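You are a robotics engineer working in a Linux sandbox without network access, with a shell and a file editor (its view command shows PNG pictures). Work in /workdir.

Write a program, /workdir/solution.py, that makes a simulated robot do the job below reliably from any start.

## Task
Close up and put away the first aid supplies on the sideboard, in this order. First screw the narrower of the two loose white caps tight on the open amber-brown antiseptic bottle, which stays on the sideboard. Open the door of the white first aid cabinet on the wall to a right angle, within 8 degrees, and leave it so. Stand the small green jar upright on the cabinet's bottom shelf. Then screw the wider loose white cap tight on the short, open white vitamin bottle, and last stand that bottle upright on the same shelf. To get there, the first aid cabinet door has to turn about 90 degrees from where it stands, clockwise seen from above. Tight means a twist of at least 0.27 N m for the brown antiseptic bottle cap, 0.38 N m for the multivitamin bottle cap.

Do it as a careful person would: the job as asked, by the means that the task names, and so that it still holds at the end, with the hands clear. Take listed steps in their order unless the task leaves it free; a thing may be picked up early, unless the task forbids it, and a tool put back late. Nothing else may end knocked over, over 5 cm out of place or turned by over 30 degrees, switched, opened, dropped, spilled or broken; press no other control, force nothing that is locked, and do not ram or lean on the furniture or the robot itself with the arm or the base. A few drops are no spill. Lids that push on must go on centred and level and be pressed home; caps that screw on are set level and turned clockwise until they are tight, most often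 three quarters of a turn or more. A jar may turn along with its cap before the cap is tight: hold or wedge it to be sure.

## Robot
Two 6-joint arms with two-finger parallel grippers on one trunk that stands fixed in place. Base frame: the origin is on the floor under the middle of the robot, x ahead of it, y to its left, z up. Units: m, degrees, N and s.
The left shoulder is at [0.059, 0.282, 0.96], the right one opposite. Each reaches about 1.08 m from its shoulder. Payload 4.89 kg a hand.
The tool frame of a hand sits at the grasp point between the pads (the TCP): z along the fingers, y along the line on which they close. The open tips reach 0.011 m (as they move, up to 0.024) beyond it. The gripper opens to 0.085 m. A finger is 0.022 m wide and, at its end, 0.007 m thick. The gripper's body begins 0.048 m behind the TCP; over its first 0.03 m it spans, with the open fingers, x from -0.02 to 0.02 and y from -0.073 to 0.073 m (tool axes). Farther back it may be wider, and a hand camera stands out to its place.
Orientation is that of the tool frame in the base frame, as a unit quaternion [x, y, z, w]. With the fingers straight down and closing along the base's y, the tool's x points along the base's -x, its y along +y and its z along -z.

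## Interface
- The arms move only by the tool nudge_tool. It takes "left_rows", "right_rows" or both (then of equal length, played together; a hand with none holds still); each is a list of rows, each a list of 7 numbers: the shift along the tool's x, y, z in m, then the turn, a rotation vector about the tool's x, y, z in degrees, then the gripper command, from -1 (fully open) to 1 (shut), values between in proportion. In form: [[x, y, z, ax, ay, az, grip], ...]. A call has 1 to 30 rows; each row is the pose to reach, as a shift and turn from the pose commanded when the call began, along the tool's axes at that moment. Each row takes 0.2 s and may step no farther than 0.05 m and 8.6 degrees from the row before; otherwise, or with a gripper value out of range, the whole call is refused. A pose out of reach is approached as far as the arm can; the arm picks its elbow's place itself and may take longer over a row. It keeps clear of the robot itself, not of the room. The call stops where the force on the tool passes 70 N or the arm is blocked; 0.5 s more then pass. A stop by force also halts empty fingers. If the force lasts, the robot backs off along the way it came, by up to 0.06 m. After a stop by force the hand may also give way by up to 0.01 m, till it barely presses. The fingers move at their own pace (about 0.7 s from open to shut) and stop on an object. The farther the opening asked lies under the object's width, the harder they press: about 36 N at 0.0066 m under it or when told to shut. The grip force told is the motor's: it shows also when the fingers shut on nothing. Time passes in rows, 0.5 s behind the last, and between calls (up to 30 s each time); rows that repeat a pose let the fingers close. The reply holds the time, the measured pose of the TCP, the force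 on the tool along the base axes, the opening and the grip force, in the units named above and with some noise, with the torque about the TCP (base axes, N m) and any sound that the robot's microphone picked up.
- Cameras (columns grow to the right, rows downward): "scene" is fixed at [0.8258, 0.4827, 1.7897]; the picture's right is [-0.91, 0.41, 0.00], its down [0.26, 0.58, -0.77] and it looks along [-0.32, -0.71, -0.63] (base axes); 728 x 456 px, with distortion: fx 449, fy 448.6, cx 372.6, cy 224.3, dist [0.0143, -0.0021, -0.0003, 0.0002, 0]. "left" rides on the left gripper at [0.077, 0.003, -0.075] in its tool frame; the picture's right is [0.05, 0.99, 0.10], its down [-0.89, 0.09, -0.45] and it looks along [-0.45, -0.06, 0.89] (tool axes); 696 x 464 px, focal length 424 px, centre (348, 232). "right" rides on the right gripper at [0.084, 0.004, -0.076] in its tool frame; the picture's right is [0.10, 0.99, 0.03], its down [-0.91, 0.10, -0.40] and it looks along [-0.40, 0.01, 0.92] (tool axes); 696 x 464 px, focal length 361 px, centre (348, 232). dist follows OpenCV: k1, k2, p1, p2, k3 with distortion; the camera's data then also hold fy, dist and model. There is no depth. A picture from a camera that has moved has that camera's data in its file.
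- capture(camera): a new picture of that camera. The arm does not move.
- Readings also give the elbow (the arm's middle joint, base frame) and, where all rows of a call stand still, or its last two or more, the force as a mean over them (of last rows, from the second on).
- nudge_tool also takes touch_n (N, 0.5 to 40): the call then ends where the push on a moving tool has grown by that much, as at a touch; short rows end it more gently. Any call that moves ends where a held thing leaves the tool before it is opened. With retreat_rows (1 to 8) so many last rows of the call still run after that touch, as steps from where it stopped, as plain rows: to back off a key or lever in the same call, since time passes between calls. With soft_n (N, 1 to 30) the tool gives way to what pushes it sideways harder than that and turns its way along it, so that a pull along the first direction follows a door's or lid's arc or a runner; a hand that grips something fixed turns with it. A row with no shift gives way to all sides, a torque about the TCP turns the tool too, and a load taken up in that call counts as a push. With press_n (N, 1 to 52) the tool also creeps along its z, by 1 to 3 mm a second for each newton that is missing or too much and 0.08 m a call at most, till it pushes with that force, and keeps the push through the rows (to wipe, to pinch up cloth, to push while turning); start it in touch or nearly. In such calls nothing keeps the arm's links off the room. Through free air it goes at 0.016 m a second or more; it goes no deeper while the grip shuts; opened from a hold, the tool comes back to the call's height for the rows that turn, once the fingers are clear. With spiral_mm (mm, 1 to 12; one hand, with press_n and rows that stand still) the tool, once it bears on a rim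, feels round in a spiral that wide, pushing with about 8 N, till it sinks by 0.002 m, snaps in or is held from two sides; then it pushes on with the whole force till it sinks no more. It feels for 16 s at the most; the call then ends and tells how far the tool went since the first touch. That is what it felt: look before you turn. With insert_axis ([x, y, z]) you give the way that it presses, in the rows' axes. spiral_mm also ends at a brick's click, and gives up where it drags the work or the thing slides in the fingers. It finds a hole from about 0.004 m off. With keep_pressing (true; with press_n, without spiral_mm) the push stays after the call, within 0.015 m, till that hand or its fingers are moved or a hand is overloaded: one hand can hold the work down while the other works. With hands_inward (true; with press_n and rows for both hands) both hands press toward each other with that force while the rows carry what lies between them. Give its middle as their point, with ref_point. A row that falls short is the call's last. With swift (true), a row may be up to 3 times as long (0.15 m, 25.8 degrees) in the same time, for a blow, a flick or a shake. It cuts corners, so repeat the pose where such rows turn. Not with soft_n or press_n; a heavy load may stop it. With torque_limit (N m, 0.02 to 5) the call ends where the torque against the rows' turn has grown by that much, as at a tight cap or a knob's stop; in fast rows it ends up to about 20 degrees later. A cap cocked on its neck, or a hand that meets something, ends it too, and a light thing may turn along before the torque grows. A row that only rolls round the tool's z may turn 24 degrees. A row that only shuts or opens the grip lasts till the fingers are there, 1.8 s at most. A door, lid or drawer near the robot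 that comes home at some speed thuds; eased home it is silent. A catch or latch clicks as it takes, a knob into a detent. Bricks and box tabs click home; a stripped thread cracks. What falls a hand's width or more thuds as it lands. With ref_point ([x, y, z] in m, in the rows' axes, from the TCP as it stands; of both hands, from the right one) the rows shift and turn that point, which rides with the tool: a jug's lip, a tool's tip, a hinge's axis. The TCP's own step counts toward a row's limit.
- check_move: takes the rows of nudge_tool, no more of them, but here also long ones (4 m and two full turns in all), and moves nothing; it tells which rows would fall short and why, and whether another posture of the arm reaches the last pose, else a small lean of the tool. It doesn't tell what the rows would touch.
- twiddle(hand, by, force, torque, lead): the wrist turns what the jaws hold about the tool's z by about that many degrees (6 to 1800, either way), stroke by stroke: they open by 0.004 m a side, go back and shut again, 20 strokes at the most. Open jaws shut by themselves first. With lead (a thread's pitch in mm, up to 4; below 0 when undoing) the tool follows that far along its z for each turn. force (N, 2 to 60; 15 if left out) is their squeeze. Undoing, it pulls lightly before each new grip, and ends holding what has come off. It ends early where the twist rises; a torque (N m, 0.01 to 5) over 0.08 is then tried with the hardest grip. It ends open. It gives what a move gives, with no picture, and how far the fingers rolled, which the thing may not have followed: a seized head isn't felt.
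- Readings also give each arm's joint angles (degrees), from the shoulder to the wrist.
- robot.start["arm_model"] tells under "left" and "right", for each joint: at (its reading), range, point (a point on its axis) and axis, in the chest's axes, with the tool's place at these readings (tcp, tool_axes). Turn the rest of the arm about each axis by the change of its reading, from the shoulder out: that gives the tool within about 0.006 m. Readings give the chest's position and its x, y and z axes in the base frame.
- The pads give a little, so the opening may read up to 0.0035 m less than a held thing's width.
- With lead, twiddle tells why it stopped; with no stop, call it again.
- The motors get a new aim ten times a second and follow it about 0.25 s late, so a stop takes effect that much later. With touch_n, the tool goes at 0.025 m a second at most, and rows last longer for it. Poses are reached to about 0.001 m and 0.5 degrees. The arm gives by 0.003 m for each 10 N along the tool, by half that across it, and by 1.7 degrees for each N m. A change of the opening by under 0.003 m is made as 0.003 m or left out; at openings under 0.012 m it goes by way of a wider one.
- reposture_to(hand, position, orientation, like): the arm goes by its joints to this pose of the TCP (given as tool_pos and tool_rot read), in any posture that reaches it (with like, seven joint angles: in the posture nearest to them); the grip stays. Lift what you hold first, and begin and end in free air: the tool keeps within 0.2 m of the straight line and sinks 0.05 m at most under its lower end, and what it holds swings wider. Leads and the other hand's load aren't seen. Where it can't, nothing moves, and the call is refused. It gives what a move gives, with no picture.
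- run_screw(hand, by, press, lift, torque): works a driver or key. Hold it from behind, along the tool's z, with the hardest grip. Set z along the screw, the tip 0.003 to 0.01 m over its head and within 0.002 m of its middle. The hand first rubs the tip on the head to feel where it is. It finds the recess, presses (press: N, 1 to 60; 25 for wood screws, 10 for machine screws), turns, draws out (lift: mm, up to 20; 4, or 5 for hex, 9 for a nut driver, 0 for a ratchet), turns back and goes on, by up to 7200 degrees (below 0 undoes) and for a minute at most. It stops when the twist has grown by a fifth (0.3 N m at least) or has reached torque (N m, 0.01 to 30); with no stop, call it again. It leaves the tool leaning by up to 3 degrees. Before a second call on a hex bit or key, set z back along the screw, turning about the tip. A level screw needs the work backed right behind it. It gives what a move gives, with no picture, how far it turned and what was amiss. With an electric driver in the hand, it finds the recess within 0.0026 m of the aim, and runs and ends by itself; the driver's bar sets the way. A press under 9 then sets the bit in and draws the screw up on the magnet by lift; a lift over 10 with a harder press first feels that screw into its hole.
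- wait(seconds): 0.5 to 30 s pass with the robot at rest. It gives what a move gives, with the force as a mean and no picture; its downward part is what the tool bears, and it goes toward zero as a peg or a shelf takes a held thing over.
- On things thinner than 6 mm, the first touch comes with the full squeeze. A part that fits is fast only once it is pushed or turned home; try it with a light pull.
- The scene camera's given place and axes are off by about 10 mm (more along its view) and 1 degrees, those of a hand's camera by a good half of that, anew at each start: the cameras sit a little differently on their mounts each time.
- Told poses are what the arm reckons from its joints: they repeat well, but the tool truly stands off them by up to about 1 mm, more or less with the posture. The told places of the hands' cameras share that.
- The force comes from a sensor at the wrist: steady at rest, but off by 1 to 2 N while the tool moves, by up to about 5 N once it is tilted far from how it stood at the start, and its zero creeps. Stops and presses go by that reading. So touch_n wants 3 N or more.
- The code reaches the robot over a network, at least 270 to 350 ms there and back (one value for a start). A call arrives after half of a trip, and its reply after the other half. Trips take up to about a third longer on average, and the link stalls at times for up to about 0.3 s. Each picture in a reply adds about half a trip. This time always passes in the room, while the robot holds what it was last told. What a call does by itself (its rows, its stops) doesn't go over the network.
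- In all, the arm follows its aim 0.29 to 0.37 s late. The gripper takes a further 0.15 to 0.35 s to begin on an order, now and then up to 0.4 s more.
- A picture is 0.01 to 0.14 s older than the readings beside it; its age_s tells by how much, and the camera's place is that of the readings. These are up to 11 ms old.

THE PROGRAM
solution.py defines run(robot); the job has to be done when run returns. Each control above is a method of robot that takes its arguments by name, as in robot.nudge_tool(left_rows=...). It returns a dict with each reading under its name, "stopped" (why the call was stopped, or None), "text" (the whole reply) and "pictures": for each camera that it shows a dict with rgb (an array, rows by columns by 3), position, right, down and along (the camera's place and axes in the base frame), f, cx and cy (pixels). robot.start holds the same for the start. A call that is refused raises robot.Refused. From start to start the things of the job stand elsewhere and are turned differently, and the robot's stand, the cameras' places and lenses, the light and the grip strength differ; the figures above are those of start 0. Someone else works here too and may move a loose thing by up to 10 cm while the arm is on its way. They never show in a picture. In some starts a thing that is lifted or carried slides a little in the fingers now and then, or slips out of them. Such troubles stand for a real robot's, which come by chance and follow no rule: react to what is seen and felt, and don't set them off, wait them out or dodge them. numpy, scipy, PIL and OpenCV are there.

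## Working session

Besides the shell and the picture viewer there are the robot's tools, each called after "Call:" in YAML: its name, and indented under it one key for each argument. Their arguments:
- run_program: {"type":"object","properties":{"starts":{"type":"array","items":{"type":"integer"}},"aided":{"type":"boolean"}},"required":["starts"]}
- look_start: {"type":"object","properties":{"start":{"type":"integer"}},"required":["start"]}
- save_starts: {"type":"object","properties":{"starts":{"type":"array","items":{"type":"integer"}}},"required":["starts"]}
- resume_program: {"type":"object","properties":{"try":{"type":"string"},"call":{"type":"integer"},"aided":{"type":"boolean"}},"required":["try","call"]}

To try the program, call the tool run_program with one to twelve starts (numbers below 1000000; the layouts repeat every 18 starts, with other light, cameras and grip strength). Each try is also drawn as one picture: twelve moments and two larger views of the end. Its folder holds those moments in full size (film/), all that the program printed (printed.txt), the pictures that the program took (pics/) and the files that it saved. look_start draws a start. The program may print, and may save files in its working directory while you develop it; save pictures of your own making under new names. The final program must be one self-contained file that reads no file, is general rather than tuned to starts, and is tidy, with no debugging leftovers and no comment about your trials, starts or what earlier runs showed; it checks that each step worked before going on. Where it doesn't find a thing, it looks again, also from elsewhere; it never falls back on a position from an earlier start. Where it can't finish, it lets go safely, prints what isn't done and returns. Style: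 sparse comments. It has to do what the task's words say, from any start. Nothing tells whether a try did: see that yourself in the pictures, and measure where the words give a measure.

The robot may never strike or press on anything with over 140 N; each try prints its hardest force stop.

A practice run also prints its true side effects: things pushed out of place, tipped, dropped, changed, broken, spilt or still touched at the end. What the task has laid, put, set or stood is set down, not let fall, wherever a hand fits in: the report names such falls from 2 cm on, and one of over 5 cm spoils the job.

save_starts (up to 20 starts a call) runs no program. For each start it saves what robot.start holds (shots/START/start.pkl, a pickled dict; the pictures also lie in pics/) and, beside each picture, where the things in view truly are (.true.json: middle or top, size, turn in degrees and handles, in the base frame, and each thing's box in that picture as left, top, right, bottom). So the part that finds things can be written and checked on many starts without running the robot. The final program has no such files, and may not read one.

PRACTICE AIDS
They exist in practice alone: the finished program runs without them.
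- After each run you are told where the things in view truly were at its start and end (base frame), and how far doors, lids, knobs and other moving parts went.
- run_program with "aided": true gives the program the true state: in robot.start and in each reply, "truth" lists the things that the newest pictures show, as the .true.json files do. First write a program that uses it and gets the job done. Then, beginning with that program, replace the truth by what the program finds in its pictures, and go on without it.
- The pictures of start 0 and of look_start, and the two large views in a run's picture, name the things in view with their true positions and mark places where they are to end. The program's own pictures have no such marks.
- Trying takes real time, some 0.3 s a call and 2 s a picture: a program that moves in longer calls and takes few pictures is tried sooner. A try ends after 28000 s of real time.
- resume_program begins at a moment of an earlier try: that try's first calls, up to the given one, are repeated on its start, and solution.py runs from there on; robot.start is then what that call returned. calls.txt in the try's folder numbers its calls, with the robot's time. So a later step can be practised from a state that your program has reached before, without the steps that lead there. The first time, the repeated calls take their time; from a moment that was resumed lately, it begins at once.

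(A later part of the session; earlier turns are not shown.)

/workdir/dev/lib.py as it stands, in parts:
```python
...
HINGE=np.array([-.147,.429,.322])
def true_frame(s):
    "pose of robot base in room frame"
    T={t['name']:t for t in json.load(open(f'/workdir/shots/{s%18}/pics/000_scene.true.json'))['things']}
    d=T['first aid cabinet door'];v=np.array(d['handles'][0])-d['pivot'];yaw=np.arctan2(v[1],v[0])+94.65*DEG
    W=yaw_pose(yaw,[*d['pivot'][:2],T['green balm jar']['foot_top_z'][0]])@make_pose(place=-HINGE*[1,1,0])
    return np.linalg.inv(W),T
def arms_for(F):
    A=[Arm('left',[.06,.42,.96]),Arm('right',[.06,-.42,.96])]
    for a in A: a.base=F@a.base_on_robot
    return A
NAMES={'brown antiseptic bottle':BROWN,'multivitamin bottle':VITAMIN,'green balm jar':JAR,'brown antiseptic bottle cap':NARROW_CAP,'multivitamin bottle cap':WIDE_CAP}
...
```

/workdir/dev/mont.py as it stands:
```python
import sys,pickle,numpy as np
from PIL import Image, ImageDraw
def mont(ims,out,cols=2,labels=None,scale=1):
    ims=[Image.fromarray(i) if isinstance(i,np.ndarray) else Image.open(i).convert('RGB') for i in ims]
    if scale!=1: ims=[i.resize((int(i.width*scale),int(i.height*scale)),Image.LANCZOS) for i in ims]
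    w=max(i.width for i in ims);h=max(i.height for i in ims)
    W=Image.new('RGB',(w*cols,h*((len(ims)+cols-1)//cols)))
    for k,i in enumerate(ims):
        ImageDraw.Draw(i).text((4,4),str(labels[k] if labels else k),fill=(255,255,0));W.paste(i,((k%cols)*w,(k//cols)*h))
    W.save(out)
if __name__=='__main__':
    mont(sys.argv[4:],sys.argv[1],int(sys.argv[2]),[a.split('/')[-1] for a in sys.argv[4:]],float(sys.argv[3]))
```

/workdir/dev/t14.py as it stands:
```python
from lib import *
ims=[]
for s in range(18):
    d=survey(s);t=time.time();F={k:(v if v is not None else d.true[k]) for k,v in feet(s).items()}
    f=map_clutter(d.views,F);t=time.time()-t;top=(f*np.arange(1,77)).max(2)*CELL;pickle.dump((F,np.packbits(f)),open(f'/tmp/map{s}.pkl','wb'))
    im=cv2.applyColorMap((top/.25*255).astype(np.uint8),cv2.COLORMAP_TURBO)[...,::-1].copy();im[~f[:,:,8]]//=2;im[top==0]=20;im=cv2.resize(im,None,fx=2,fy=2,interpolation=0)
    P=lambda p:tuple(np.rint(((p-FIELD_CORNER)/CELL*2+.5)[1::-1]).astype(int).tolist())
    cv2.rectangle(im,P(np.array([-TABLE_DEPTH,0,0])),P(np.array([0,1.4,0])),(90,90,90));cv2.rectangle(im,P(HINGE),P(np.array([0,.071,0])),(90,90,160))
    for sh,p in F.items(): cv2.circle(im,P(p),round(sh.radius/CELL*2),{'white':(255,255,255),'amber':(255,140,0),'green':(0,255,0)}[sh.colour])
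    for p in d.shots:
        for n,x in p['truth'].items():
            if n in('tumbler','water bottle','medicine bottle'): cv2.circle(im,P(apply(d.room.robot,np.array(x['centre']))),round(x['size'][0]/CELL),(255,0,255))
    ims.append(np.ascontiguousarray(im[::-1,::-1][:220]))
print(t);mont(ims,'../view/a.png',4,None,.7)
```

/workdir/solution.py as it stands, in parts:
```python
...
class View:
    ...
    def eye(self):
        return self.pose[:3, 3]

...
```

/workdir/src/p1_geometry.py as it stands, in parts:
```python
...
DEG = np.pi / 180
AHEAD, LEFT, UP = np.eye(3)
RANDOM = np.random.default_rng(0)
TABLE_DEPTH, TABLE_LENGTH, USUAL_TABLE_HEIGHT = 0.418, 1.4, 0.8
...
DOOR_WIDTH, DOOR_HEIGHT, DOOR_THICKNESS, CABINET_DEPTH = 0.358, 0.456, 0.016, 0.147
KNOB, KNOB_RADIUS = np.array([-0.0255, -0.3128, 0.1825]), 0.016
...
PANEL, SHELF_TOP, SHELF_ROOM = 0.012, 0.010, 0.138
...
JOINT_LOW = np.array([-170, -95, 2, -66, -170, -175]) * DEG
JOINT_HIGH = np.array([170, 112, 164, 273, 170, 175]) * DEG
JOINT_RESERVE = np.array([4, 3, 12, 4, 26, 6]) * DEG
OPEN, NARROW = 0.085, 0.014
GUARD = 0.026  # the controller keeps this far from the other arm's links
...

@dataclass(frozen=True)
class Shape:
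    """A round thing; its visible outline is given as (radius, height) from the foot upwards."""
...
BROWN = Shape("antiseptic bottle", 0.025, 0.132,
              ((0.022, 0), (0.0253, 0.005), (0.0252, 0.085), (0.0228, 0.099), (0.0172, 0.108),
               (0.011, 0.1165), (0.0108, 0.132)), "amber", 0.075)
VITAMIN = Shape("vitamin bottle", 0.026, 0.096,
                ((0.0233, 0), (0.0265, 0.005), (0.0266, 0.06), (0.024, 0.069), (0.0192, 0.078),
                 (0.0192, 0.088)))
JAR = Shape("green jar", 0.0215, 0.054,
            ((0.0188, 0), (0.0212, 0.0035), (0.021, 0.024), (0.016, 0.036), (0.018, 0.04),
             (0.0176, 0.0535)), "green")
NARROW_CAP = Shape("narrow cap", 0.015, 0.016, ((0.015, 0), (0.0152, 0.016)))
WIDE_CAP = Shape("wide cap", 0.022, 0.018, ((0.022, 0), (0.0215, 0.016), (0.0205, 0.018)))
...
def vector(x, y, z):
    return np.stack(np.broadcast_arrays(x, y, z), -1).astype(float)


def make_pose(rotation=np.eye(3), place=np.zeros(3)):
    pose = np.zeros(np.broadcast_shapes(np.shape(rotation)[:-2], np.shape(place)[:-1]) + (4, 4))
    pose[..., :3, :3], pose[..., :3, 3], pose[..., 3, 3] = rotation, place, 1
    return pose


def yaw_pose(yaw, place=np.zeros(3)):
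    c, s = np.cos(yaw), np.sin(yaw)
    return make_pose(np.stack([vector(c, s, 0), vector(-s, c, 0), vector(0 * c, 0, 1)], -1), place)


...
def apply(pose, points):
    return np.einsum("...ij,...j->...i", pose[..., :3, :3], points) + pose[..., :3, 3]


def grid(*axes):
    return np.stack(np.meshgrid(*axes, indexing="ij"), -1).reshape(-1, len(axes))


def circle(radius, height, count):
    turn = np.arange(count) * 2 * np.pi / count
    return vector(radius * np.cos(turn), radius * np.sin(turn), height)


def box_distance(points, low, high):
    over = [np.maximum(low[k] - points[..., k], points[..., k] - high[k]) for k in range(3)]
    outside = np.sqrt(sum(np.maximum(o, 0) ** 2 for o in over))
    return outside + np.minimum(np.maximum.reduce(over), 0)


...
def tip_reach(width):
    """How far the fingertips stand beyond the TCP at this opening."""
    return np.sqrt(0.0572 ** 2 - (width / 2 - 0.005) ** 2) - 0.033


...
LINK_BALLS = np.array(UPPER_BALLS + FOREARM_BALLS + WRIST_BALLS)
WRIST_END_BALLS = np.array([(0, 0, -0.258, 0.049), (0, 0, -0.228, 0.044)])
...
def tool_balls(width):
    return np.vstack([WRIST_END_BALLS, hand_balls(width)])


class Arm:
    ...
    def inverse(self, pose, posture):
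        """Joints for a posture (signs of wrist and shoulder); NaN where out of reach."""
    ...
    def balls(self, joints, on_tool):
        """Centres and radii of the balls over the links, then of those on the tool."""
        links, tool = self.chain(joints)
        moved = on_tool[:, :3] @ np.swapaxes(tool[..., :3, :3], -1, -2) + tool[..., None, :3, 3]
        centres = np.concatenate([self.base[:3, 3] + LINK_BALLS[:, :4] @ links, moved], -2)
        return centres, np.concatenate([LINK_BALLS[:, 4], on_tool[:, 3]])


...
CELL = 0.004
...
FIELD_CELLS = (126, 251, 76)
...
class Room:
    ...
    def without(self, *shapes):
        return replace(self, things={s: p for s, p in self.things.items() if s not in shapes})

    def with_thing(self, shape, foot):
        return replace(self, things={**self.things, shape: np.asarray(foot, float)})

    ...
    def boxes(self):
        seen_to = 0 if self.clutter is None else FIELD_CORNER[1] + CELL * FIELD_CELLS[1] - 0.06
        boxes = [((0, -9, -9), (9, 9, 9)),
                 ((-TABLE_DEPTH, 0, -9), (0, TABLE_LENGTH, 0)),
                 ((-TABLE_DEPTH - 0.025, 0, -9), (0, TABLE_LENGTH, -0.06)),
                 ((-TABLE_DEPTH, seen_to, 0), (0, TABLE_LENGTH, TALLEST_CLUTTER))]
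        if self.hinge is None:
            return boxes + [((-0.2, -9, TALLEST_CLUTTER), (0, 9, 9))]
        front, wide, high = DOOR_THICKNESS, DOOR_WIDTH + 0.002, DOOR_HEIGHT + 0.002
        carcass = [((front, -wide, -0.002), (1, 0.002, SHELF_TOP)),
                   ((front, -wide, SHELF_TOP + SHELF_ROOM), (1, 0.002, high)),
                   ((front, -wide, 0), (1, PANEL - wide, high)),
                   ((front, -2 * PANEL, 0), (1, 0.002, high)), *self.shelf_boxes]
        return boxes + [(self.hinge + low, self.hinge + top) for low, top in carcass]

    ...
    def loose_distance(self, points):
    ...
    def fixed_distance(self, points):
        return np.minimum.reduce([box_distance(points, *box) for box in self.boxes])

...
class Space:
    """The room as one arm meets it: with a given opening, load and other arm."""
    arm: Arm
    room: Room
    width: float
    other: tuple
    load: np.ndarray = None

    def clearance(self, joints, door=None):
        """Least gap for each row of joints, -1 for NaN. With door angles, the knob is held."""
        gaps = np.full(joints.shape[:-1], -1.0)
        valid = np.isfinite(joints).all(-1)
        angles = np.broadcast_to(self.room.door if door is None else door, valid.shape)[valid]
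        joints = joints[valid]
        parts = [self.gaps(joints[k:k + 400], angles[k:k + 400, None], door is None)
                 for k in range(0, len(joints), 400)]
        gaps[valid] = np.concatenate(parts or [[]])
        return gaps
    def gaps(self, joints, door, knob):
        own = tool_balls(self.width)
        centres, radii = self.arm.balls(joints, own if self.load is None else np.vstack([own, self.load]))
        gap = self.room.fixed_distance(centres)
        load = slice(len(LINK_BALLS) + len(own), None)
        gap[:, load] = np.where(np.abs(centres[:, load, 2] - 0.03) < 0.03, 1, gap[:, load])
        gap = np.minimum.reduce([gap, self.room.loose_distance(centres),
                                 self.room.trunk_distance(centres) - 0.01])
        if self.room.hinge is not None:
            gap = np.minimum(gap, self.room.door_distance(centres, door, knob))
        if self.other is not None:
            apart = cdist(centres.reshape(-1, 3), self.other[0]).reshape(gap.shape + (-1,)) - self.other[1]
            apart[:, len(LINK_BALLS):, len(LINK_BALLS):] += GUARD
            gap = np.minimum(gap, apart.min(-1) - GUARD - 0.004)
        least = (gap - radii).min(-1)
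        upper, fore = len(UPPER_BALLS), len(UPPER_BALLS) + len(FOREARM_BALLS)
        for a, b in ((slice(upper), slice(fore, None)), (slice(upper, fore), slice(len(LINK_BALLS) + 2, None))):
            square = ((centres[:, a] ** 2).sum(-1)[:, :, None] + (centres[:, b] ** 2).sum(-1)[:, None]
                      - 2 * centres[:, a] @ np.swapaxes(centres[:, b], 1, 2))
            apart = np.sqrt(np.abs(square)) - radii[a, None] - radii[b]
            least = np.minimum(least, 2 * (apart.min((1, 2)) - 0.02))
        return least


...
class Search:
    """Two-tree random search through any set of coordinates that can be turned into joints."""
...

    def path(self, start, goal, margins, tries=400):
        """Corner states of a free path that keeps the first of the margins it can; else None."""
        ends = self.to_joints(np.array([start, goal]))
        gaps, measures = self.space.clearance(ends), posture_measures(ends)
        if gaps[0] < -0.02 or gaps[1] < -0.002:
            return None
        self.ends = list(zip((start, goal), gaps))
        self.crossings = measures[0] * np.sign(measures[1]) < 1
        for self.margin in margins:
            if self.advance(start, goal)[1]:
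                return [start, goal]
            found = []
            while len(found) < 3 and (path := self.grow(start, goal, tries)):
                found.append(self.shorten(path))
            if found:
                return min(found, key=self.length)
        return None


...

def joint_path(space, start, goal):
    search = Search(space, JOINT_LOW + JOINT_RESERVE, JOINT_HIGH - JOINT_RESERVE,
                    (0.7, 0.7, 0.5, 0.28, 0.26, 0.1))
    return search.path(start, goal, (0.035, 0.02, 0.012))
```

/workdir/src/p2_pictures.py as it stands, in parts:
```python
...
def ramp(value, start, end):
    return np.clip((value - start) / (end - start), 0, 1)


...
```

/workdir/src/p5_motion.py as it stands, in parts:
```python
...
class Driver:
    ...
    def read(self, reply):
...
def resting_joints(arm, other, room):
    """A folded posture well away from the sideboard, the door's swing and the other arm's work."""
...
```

View /workdir/view/a.png

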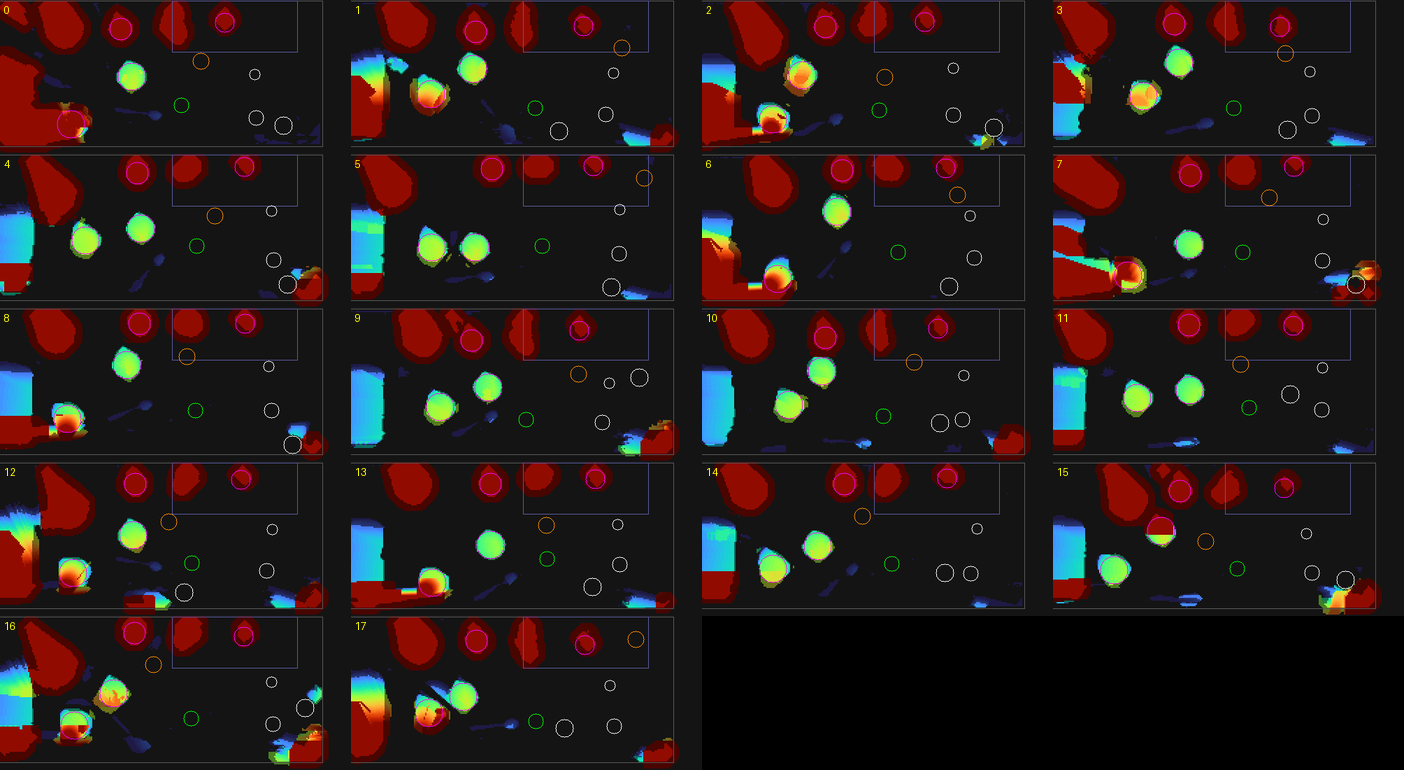

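```bash
cd /workdir && python3 - <<'E'
s=open('src/p1_geometry.py').read()
s=s.replace('''        boxes = [((0, -9, -9), (9, 9, 9)),
                 ((-TABLE_DEPTH, 0, -9), (0, TABLE_LENGTH, 0)),
''','''        boxes = [((0, -9, -9), (9, 9, 9)),
''')
s=s.replace('''    """The room as one arm meets it: with a given opening, load and other arm."""''','''    """The room as one arm meets it. `low` is for hands whose grip keeps them off the sideboard."""''')
s=s.replace('''    load: np.ndarray = None

''','''    load: np.ndarray = None
    low: bool = False

''')
s=s.replace('''        gap = self.room.fixed_distance(centres)
        load = slice(len(LINK_BALLS) + len(own), None)
        gap[:, load] = np.where(np.abs(centres[:, load, 2] - 0.03) < 0.03, 1, gap[:, load])
        gap = np.minimum.reduce([gap, self.room.loose_distance(centres),
''','''        gap = box_distance(centres, (-TABLE_DEPTH, 0, -9), (0, TABLE_LENGTH, 0))
        gap[:, len(LINK_BALLS) + len(WRIST_END_BALLS):] += self.low
        gap = np.minimum.reduce([gap, self.room.fixed_distance(centres), self.room.loose_distance(centres),
''')
s=s.replace("if self.other is not None:\n            apart","if self.other is not None:\n            apart")
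s=s.replace('''            apart = cdist(centres.reshape(-1, 3), self.other[0]).reshape(gap.shape + (-1,)) - self.other[1]
            apart[:, len(LINK_BALLS):, len(LINK_BALLS):] += GUARD
            gap = np.minimum(gap, apart.min(-1) - GUARD - 0.004)
''','''            near = box_distance(centres, self.other[0].min(0), self.other[0].max(0)) < 0.14 + radii
            hands = (np.nonzero(near)[1] >= len(LINK_BALLS))[:, None]
            apart = cdist(centres[near], self.other[0]) - self.other[1]
            apart[:, len(LINK_BALLS):] += GUARD * hands
            gap[near] = np.minimum(gap[near], apart.min(-1) - GUARD - 0.002)
''')
s=s.replace('''@dataclass(frozen=True)
class Room:''','''def distance_field(filled):
    return (ndimage.distance_transform_edt(~filled) - 0.5) * CELL


@dataclass(frozen=True)
class Room:''')
open('src/p1_geometry.py','w').write(s)
E
cat > src/p4_plans.py <<'E'


# ---------------------------------------------------------------- planning

POSTURES = {(1, 1): 0, (-1, 1): 0.1, (1, -1): 1, (-1, -1): 1}
YAWS = np.arange(-180, 180, 10) * DEG
STANDOFF, SKIM, SHELF_LIFT, HOVER = 0.07, 0.003, 0.01, 0.012

# Ways to take each thing: (pitch of the hand in degrees, camera above or below, height, cost).
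CAP_GRIPS = ((90, -1, 0.0025, 0), (80, -1, 0.0044, 0.6), (70, -1, 0.0062, 1.2), (55, -1, 0.0086, 2.5),
             (80, 1, 0.0044, 0.7), (70, 1, 0.0062, 1.3), (55, 1, 0.0086, 2.6))
GRIPS = {
    BROWN: ((3, 1, 0.06, 0), (12, 1, 0.048, 0), (10, 1, 0.075, 0.3), (24, 1, 0.045, 0.2), (30, 1, 0.072, 0.5),
            (28, -1, 0.058, 0), (22, -1, 0.075, 0.2), (35, -1, 0.072, 0.2)),
    VITAMIN: ((8, 1, 0.05, 0), (15, 1, 0.04, 0), (25, 1, 0.045, 0.3), (28, -1, 0.051, 0.1), (36, -1, 0.038, 0.1)),
    JAR: ((21, 1, 0.027, 0), (30, 1, 0.022, 0), (42, -1, 0.022, 0), (60, -1, 0.024, 0.2), (60, 1, 0.024, 0.2),
          (85, -1, 0.024, 0.2)),
    NARROW_CAP: CAP_GRIPS, WIDE_CAP: CAP_GRIPS}


@dataclass(frozen=True)
class Thread:
    """A cap for a bottle: the height at which it starts to bite and the twist that it needs."""
    cap: Shape
    bottle: Shape
    seat: float
    twist: float


BROWN_THREAD, VITAMIN_THREAD = Thread(NARROW_CAP, BROWN, 0.122, 0.27), Thread(WIDE_CAP, VITAMIN, 0.0845, 0.38)


@dataclass(frozen=True, eq=False)
class Grip:
    """How a hand holds a thing. A state is the thing's foot and the hand's heading: x, y, z, yaw."""
    arm: Arm
    posture: tuple
    shape: Shape
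    local: np.ndarray
    cost: float

    @property
    def opening(self):
        return round(2 * self.shape.radius + 0.014, 3)

    @cached_property
    def load(self):
        levels = np.linspace(0.006, self.shape.height - 0.003, int(self.shape.height / 0.03) + 2)
        centres = np.vstack([circle(self.shape.radius - 0.005, z, 8) for z in levels])
        return np.column_stack([apply(np.linalg.inv(self.local), centres), np.full(len(centres), 0.007)])

    def pose(self, states, back=0.0):
        return yaw_pose(states[..., 3], states[..., :3]) @ self.local @ make_pose(place=vector(0, 0, -back))

    def joints(self, states, back=0.0):
        return self.arm.inverse(self.pose(states, back), self.posture)


@dataclass(frozen=True)
class Move:
    """A thing is taken at `start`, carried along `path` and lowered to `goal`."""
    grip: Grip
    start: np.ndarray
    path: list
    goal: np.ndarray


@dataclass(frozen=True)
class Swing:
    """A hand moves the door by its knob or pushes its inside. A state is door angle and slant."""
    arm: Arm
    posture: tuple
    hinge: np.ndarray
    pushes: bool
    roll: int

    def pose(self, states, back=0.0):
        angle, slant = states[..., 0], states[..., 1]
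        if self.pushes:
            touch = vector(DOOR_THICKNESS + 0.011 * np.abs(np.sin(slant)) + 0.4 * back, 0.04 - DOOR_WIDTH, 0.06)
            at, behind = yaw_pose(slant + np.pi, touch), tip_reach(0) + 0.3 * back
        else:
            at, behind = yaw_pose(slant, KNOB), 0.01 + back
        hand = make_pose(np.column_stack([self.roll * LEFT, self.roll * UP, AHEAD]), vector(-behind, 0, 0))
        return yaw_pose(-angle, self.hinge) @ at @ hand

    def joints(self, states, back=0.0):
        return self.arm.inverse(self.pose(states, back), self.posture)

    @property
    def opening(self):
        return NARROW if self.pushes else 0.05


def grips_for(shape, arms):
    for arm, posture, (pitch, camera, height, cost) in itertools.product(arms, POSTURES, GRIPS[shape]):
        z = vector(np.cos(pitch * DEG), 0, -np.sin(pitch * DEG))
        x = camera * np.cross(z, LEFT)
        depth = tip_reach(2 * shape.radius) if GRIPS[shape] is CAP_GRIPS else 0.007
        local = make_pose(np.column_stack([x, np.cross(z, x), z]), height * UP - depth * z)
        yield Grip(arm, posture, shape, local, cost + POSTURES[posture])


def headings(feet, yaws=YAWS):
    feet = np.reshape(feet, (-1, 3))
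    return np.column_stack([np.repeat(feet, len(yaws), 0), np.tile(yaws, len(feet))])


def raised(states, by):
    return states + (0, 0, by, 0)


def wrapped(angle):
    return (angle + np.pi) % (2 * np.pi) - np.pi


def strain(gaps, joints):
    """Cost of poses that are close to something or to a singularity; infinite where not free."""
    cost = (3 * ramp(gaps, 0.02, 0.003) ** 2 + ramp(np.abs(joints[..., 4]), 25 * DEG, 12 * DEG)
            + ramp(joints[..., 2], 30 * DEG, 14 * DEG)
            + ramp(np.minimum(joints - JOINT_LOW, JOINT_HIGH - joints) - JOINT_RESERVE, 5 * DEG, 0).max(-1))
    return np.where(gaps > 0.003, cost, np.inf)


def run_strain(space, joints, door=None):
    """Strain of short runs of poses, which lie along the first axis."""
    gaps = np.where(np.abs(np.diff(joints, axis=0)).max((0, -1)) < 0.6, 1.0, -1.0)
    for row in joints:
        gaps = np.minimum(gaps, space.clearance(np.where(gaps[..., None] > 0.003, row, np.nan), door))
    return strain(gaps, joints).max(0)


class Planner:
    """Works out how to do each step in a given room, with idle arms at rest."""

    def __init__(self, arms, room):
        self.arms, self.room = arms, room

    def space(self, arm, width, room=None, beside=None, **options):
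        other = self.arms[arm is self.arms[0]]
        return Space(arm, room or self.room, width, beside or other.balls(other.rest, tool_balls(NARROW)), **options)

    def access(self, grip, states, beside=None):
        """Strain of bringing the open hand round a thing, or of drawing it back."""
        space = self.space(grip.arm, grip.opening, self.room.without(grip.shape), beside, low=True)
        return run_strain(space, grip.joints(states, np.linspace(0, STANDOFF, 4)[:, None]))

    def carrying(self, grip, beside=None):
        return self.space(grip.arm, 2 * grip.shape.radius, self.room.without(grip.shape), beside,
                          load=grip.load, low=True)

    def reachable(self, hand, state, room=None, beside=None):
        space = self.space(hand.arm, hand.opening, room, beside)
        return joint_path(space, hand.arm.rest, hand.joints(state, STANDOFF), quick=True) is not None

    def pairs(self, grip, goals, costs, beside=None):
        """For each goal, the cheapest state in which to take the thing: (cost, grip, start, goal)."""
        starts = headings(self.room.things[grip.shape])
        taking = self.access(grip, starts, beside)
        if not np.isfinite(taking).any():
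            return []
        starts, taking, costs = starts[np.isfinite(taking)], taking[np.isfinite(taking)], costs(grip)
        goals, costs = goals[np.isfinite(costs)], costs[np.isfinite(costs)]
        sweep = np.abs(grip.joints(goals)[:, None] - grip.joints(starts)).max(-1)
        total = grip.cost + costs[:, None] + taking + np.where(sweep < 2.4, 0.4 * sweep, np.inf)
        starts = starts[total.argmin(1)]
        goals = np.column_stack([goals[:, :3], starts[:, 3] + wrapped(goals[:, 3] - starts[:, 3])])
        return [(cost, grip, start, goal) for cost, start, goal in zip(total.min(1), starts, goals) if cost < np.inf]

    def route(self, grip, start, ending, goal, beside=None):
        """A move that keeps the thing as low over the sideboard as it can; else None."""
        first, last = raised(start, SKIM), ending[0]
        for extra in (0, 0.04, 0.16):
            low = np.minimum.reduce([first, last, (0.02 - TABLE_DEPTH, 0.02, 1, 9)]) - (0, 0, 0, 0.9)
            high = np.maximum.reduce([first, last, (-0.1, 0.5, 0, -9)]) + (0, 0, extra, 0.9)
            search = Search(self.carrying(grip, beside), low, high, (1, 1, 1, 0.3), grip.joints)
            if path := search.path(first, last, (0.016, 0.007), 120):
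                return Move(grip, start, path + ending[1:], goal) if self.reachable(grip, start, None, beside) else None
        return None

    def free_spots(self, shape):
        feet = grid(np.arange(0.012 + shape.radius - TABLE_DEPTH, -0.18, 0.025), np.arange(0.04, 0.58, 0.03), [0])
        gaps = self.room.without(shape).loose_distance(feet[:, None] + vector(0, 0, [0.005, 0.05, 0.1]))
        return feet[gaps.min(1) > shape.radius + 0.015]

    def shift(self, shape, foot):
        """A move to another place on the sideboard."""
        goals = headings(foot)
        options = [option for grip in grips_for(shape, self.arms)
                   for option in cheapest(self.pairs(grip, goals, lambda g: self.access(g, goals)), 1)]
        return first(self.route(grip, start, [raised(goal, SKIM)], goal) for _, grip, start, goal in cheapest(options, 5))

    def shelving(self, shape):
        """A move from the sideboard onto the bottom shelf."""
        places = grid(shape.radius + np.array([0.033, 0.042]), np.arange(-0.32, -0.05, 0.01), [SHELF_TOP])
        goals = headings(self.room.hinge + places, np.arange(-60, 61, 7.5) * DEG)
        inward = vector(np.cos(goals[:, 3]), np.sin(goals[:, 3]), 0) @ np.eye(3, 4)
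        ways = raised(goals, SHELF_LIFT) - np.linspace(0, 0.09, 5)[:, None, None] * inward

        def costs(grip):
            release = self.access(grip, raised(goals, 0.002))
            joints = np.where(np.isfinite(release)[:, None], grip.joints(ways), np.nan)
            # Filling the shelf from the hinge side leaves the easier places to what comes later.
            return (release + run_strain(self.carrying(grip), joints)) / 2 - 6 * goals[:, 1] * (shape is JAR)

        options = [option for grip in grips_for(shape, self.arms) for option in cheapest(self.pairs(grip, goals, costs), 1)]
        for _, grip, start, goal in cheapest(options, 6):
            over = raised(goal, SHELF_LIFT)
            outside = over - 0.09 * np.array([np.cos(goal[3]), np.sin(goal[3]), 0, 0])
            if ((move := self.route(grip, start, [outside, over], goal))
                    and self.reachable(grip, goal, self.room.with_thing(shape, goal[:3]))):
                return move
        return None

    def turning(self, thread, grip, foot, beside):
        """For each heading: the cost of screwing from it, and the clockwise stroke that is free."""
        states = headings(foot + thread.seat * UP)
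        joints = grip.joints(states + np.outer([-0.003, 0.012, 0.04], np.eye(4)[2])[:, None])
        room = self.room.without(thread.cap, thread.bottle)
        costs = run_strain(self.space(grip.arm, grip.opening, room, beside), joints)
        steady = np.abs(joints[0] - np.roll(joints[0], -1, 0)).max(-1) < 0.6
        ahead = np.maximum.accumulate([np.roll(np.where(steady, costs, np.inf), k) for k in range(14)])
        totals = (ahead + 18 / np.arange(0.01, 14)[:, None])[3:]
        return totals.min(0), (totals.argmin(0) + 3) * (YAWS[1] - YAWS[0])

    def capping(self, thread):
        """A move that takes the bottle to where both hands have room, the cap's move and the stroke."""
        home = self.room.things[thread.bottle]
        feet = np.vstack([home, self.free_spots(thread.bottle)])
        goals, found = headings(feet), []
        away = np.linalg.norm(feet - home, axis=1)
        screwers, holds = {}, []
        for holder, screwer in (self.arms, self.arms[::-1]):
            lifted = Planner(self.arms, self.room.without(thread.bottle))
            screwers[holder] = [grip for grip in grips_for(thread.cap, [screwer])
                                if np.isfinite(lifted.access(grip, headings(self.room.things[thread.cap]))).any()]
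            over = headings(feet + thread.seat * UP, YAWS[::4])
            ease = np.min([grip.cost + lifted.access(grip, over).reshape(len(feet), -1).min(1)
                           for grip in screwers[holder]] + [away + np.inf], 0)
            spots = np.repeat(ease + 3 * away + 0.4 * (away > 0), len(YAWS))
            usable = np.isfinite(spots)
            for grip in grips_for(thread.bottle, [holder]):
                holds += self.pairs(grip, goals[usable], lambda g: spots[usable] + self.access(g, goals[usable]))
        holds.sort(key=lambda hold: hold[0] - 0.4 * RANDOM.gumbel())
        for cost, hold, start, goal in holds[:300]:
            beside = hold.arm.balls(hold.joints(goal), tool_balls(2 * thread.bottle.radius))
            after = Planner(self.arms, self.room.with_thing(thread.bottle, goal[:3]))
            for grip in screwers[hold.arm]:
                costs, strokes = self.turning(thread, grip, goal[:3], beside)
                seats = headings(goal[:3] + thread.seat * UP)
                if np.isfinite(costs).any() and (options := after.pairs(grip, seats, lambda _: costs, beside)):
                    extra, _, take, seat = cheapest(options, 1)[0]
                    stroke = strokes[np.abs(wrapped(YAWS - seat[3])).argmin()]
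                    found.append((cost + extra, hold, start, goal, after, beside, grip, take, seat, stroke))
            if len(found) > 80:
                break
        for _, hold, start, goal, after, beside, grip, take, seat, stroke in cheapest(found, 12):
            hover = raised(seat, thread.bottle.height - thread.seat + HOVER)
            if ((bring := self.route(hold, start, [raised(goal, SKIM)], goal))
                    and (fetch := after.route(grip, take, [hover], seat, beside))):
                return bring, fetch, stroke
        return None

    def swings(self, start, end):
        """Ways to turn the door from one angle towards another: (cost, swing, states)."""
        angles = np.linspace(start, end, int(abs(end - start) / (5 * DEG)) + 2)
        slants = np.arange(-70, 71, 7) * DEG
        states, options = grid(angles, slants).reshape(len(angles), -1, 2), []
        for arm, posture, pushes, roll in itertools.product(self.arms, POSTURES, (False, end > start > 0.3), (1, -1)):
            swing = Swing(arm, posture, self.room.hinge, pushes, roll)
            space, joints = self.space(arm, swing.opening), swing.joints(states)
            door = angles[:, None] + 2 * DEG * pushes
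            along = (strain(space.clearance(joints, door), joints) + slants ** 2) / len(angles)
            if not np.isfinite(along[0]).any():
                continue
            ends = run_strain(space, swing.joints(states, np.linspace(0, STANDOFF, 4)[:, None, None]), door) / 3
            costs, paths = POSTURES[posture] + pushes + ends[0] + slants ** 2, states[0][:, None]
            for k in range(1, len(angles)):
                change = np.abs(slants[:, None] - slants)
                smooth = (np.abs(joints[k][:, None] - joints[k - 1]).max(-1) < 0.4) & (change < 8 * DEG)
                totals = np.where(smooth, costs + 0.5 * change, np.inf)
                costs = totals.min(1) + along[k]
                paths = np.concatenate([paths[totals.argmin(1)], states[k][:, None]], 1)
                best = np.argmin(costs + ends[k])
                options.append((costs[best] + ends[k, best], swing, paths[best]))
        return cheapest(options, len(options))

    def opening(self, target):
        """The next swing of the door: all the way, or to where another swing can finish."""
        def usable(swing, states):
            return all(self.reachable(swing, state, replace(self.room, door=state[0])) for state in states[[0, -1]])

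        @lru_cache(None)
        def finish(angle):
            whole = [option for option in self.swings(angle, target) if option[2][-1, 0] == target]
            return first(option for option in whole[:4] if usable(*option[1:])) or (np.inf,)

        if finish(self.room.door)[1:]:
            return finish(self.room.door)[1:]
        parts = [(cost + finish(states[-1, 0])[0], swing, states) for cost, swing, states
                 in self.swings(self.room.door, target) if len(states) % 2 and states[-1, 0] < target - 0.2]
        return first(option[1:] for option in cheapest(parts, 6) if usable(*option[1:]))


def cheapest(options, count):
    return sorted((option for option in options if option[0] < np.inf), key=lambda option: option[0])[:count]


def first(results):
    return next(filter(None, results), None)
E
python3 - <<'E'
s=open('/workdir/src/p1_geometry.py').read()
s=s.replace("def path(self, start, goal, margins, tries=400):","def path(self, start, goal, margins, tries=400, choice=3):")
s=s.replace("while len(found) < 3 and","while len(found) < choice and")
s=s.replace('''def joint_path(space, start, goal):''','''def joint_path(space, start, goal, quick=False):''')
s=s.replace("    return search.path(start, goal, (0.035, 0.02, 0.012))","    return search.path(start, goal, (0.014,), 300, 1) if quick else search.path(start, goal, (0.035, 0.02, 0.012, 0.01))")
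open('/workdir/src/p1_geometry.py','w').write(s)
s=open('/workdir/src/p4_plans.py').read()
s=s.replace("first, last = raised(start, SKIM), ending[0]","lifted, last = raised(start, SKIM), ending[0]").replace("[first, last,","[lifted, last,").replace("search.path(first, last","search.path(lifted, last")
open('/workdir/src/p4_plans.py','w').write(s)
E
cat >> dev/lib.py <<'E'
def scene(s):
    F,T=true_frame(s);A=arms_for(F);things,f=pickle.load(open(f'/workdir/dev/maps/map{s}.pkl','rb'))
    f=np.unpackbits(f)[:np.prod(FIELD_CELLS)].reshape(FIELD_CELLS).astype(bool);f[:,:58]=0;f[:45,:160,4:]=0
    room=Room(F,HINGE,0.,distance_field(f),{sh:things[sh.name] for sh in NAMES.values()},(((.05,-.115,0),(.13,-.035,.12)),))
    for a,b in (A,A[::-1]): a.rest=resting_joints(a,b,Room(F))
    return A,room
def gs(g): 
    z=g.local[:3,2];return f"{g.arm.name[0]}{g.posture} p{round(np.arcsin(-z[2])/DEG)}{'+' if g.local[1,1]<0 else '-'}"
def ms(m): return 'NONE' if m is None else f"{gs(m.grip)} y{round(m.start[3]/DEG)}>{round(m.goal[3]/DEG)} {m.goal[:2].round(2)} d{np.linalg.norm((m.goal-m.start)[:2]):.2f} n{len(m.path)} z{max(p[2] for p in m.path):.2f}"
E
mkdir -p dev/maps; cd dev; sed -i 's#pickle.dump((F,np.packbits(f)),open(f./tmp/map{s}.pkl.,.wb.))#pickle.dump(({k.name:v for k,v in F.items()},np.packbits(f)),open(f"maps/map{s}.pkl","wb"))#' t14.py; python3 t14.py
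cat > t15.py <<'E'
from lib import *
for s in map(int,sys.argv[1:]):
    A,room=scene(s);print('==',s)
    def cap(th,room):
        t=time.time();r=Planner(A,room).capping(th);print('  cap',r and (ms(r[0]),ms(r[1]),round(r[2]/DEG)),round(time.time()-t),flush=True)
    def sh(shape,room):
        t=time.time();m=Planner(A,room).shelving(shape);print('  shelf',ms(m),round(time.time()-t),flush=True);return room.with_thing(shape,m.goal[:3] if m else HINGE+(.06,-.17,.01))
    cap(BROWN_THREAD,room);room=room.without(NARROW_CAP)
    while room.door<90*DEG:
        t=time.time();r=Planner(A,room).opening(90*DEG)
        print('  door',r and (r[0].arm.name,r[0].posture,r[0].pushes,r[0].roll,(r[1][[0,-1]]/DEG).round().tolist()),round(time.time()-t),flush=True)
        room=replace(room,door=r[1][-1,0] if r else 90*DEG)
    room=sh(JAR,room);cap(VITAMIN_THREAD,room);sh(VITAMIN,room.without(WIDE_CAP))
E
export OMP_NUM_THREADS=1 OPENBLAS_NUM_THREADS=1; (timeout 500 python3 t15.py 3 16 > /tmp/o1 2>&1 &  timeout 500 python3 t15.py 0 6 > /tmp/o2 2>&1; wait); cat /tmp/o1 /tmp/o2
```

```text
1.0411603450775146
== 3
  cap ('r(1, 1) p28- y40>20 [-0.28  0.13] d0.18 n4 z0.00', 'l(1, 1) p80- y-80>-80 [-0.28  0.13] d0.10 n3 z0.15', 110) 7
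  door ('left', (1, 1), False, 1, [[0.0, 0.0], [90.0, 70.0]]) 1
  shelf r(1, 1) p21+ y0>-15 [-0.09  0.24] d0.27 n5 z0.34 1
  cap ('l(-1, 1) p8+ y-60>-60 [-0.37  0.25] d0.00 n2 z0.00', 'r(1, 1) p90- y-20>0 [-0.37  0.25] d0.08 n4 z0.12', 120) 6
  shelf r(1, 1) p28- y-10>0 [-0.09  0.16] d0.30 n3 z0.34 0
== 16
  cap ('l(1, 1) p35- y20>20 [-0.38  0.4 ] d0.26 n6 z0.00', 'r(1, 1) p70+ y-70>-100 [-0.38  0.4 ] d0.32 n3 z0.14', 120) 6
  door ('left', (1, 1), False, -1, [[0.0, -7.0], [90.0, 42.0]]) 1
  shelf r(-1, 1) p21+ y10>8 [-0.09  0.25] d0.24 n3 z0.34 1
  cap ('l(-1, 1) p8+ y-10>-10 [-0.33  0.04] d0.07 n2 z0.00', 'r(1, 1) p70+ y-140>-140 [-0.33  0.04] d0.10 n4 z0.11', 130) 8
  shelf r(1, 1) p28- y-30>8 [-0.09  0.17] d0.21 n3 z0.34 0
== 0
  cap None 1
  door ('right', (-1, -1), False, 1, [[0.0, -49.0], [90.0, 56.0]]) 3
  shelf r(-1, 1) p21+ y10>0 [-0.09  0.26] d0.25 n4 z0.34 1
  cap ('l(-1, 1) p8+ y-30>0 [-0.38  0.31] d0.20 n4 z0.07', 'r(1, 1) p90- y30>60 [-0.38  0.31] d0.13 n5 z0.11', 120) 7
  shelf r(1, 1) p28- y80>8 [-0.09  0.17] d0.28 n3 z0.34 1
== 6
  cap None 1
  door ('left', (1, 1), False, 1, [[0.0, 0.0], [57.0, 35.0]]) 4
  door ('right', (1, 1), np.True_, 1, [[57.0, -56.0], [90.0, -35.0]]) 0
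  shelf NONE 0
  cap ('l(1, 1) p36- y0>0 [-0.38  0.21] d0.00 n2 z0.00', 'r(1, 1) p80- y10>30 [-0.38  0.21] d0.11 n5 z0.12', 60) 8
  shelf NONE 0
```

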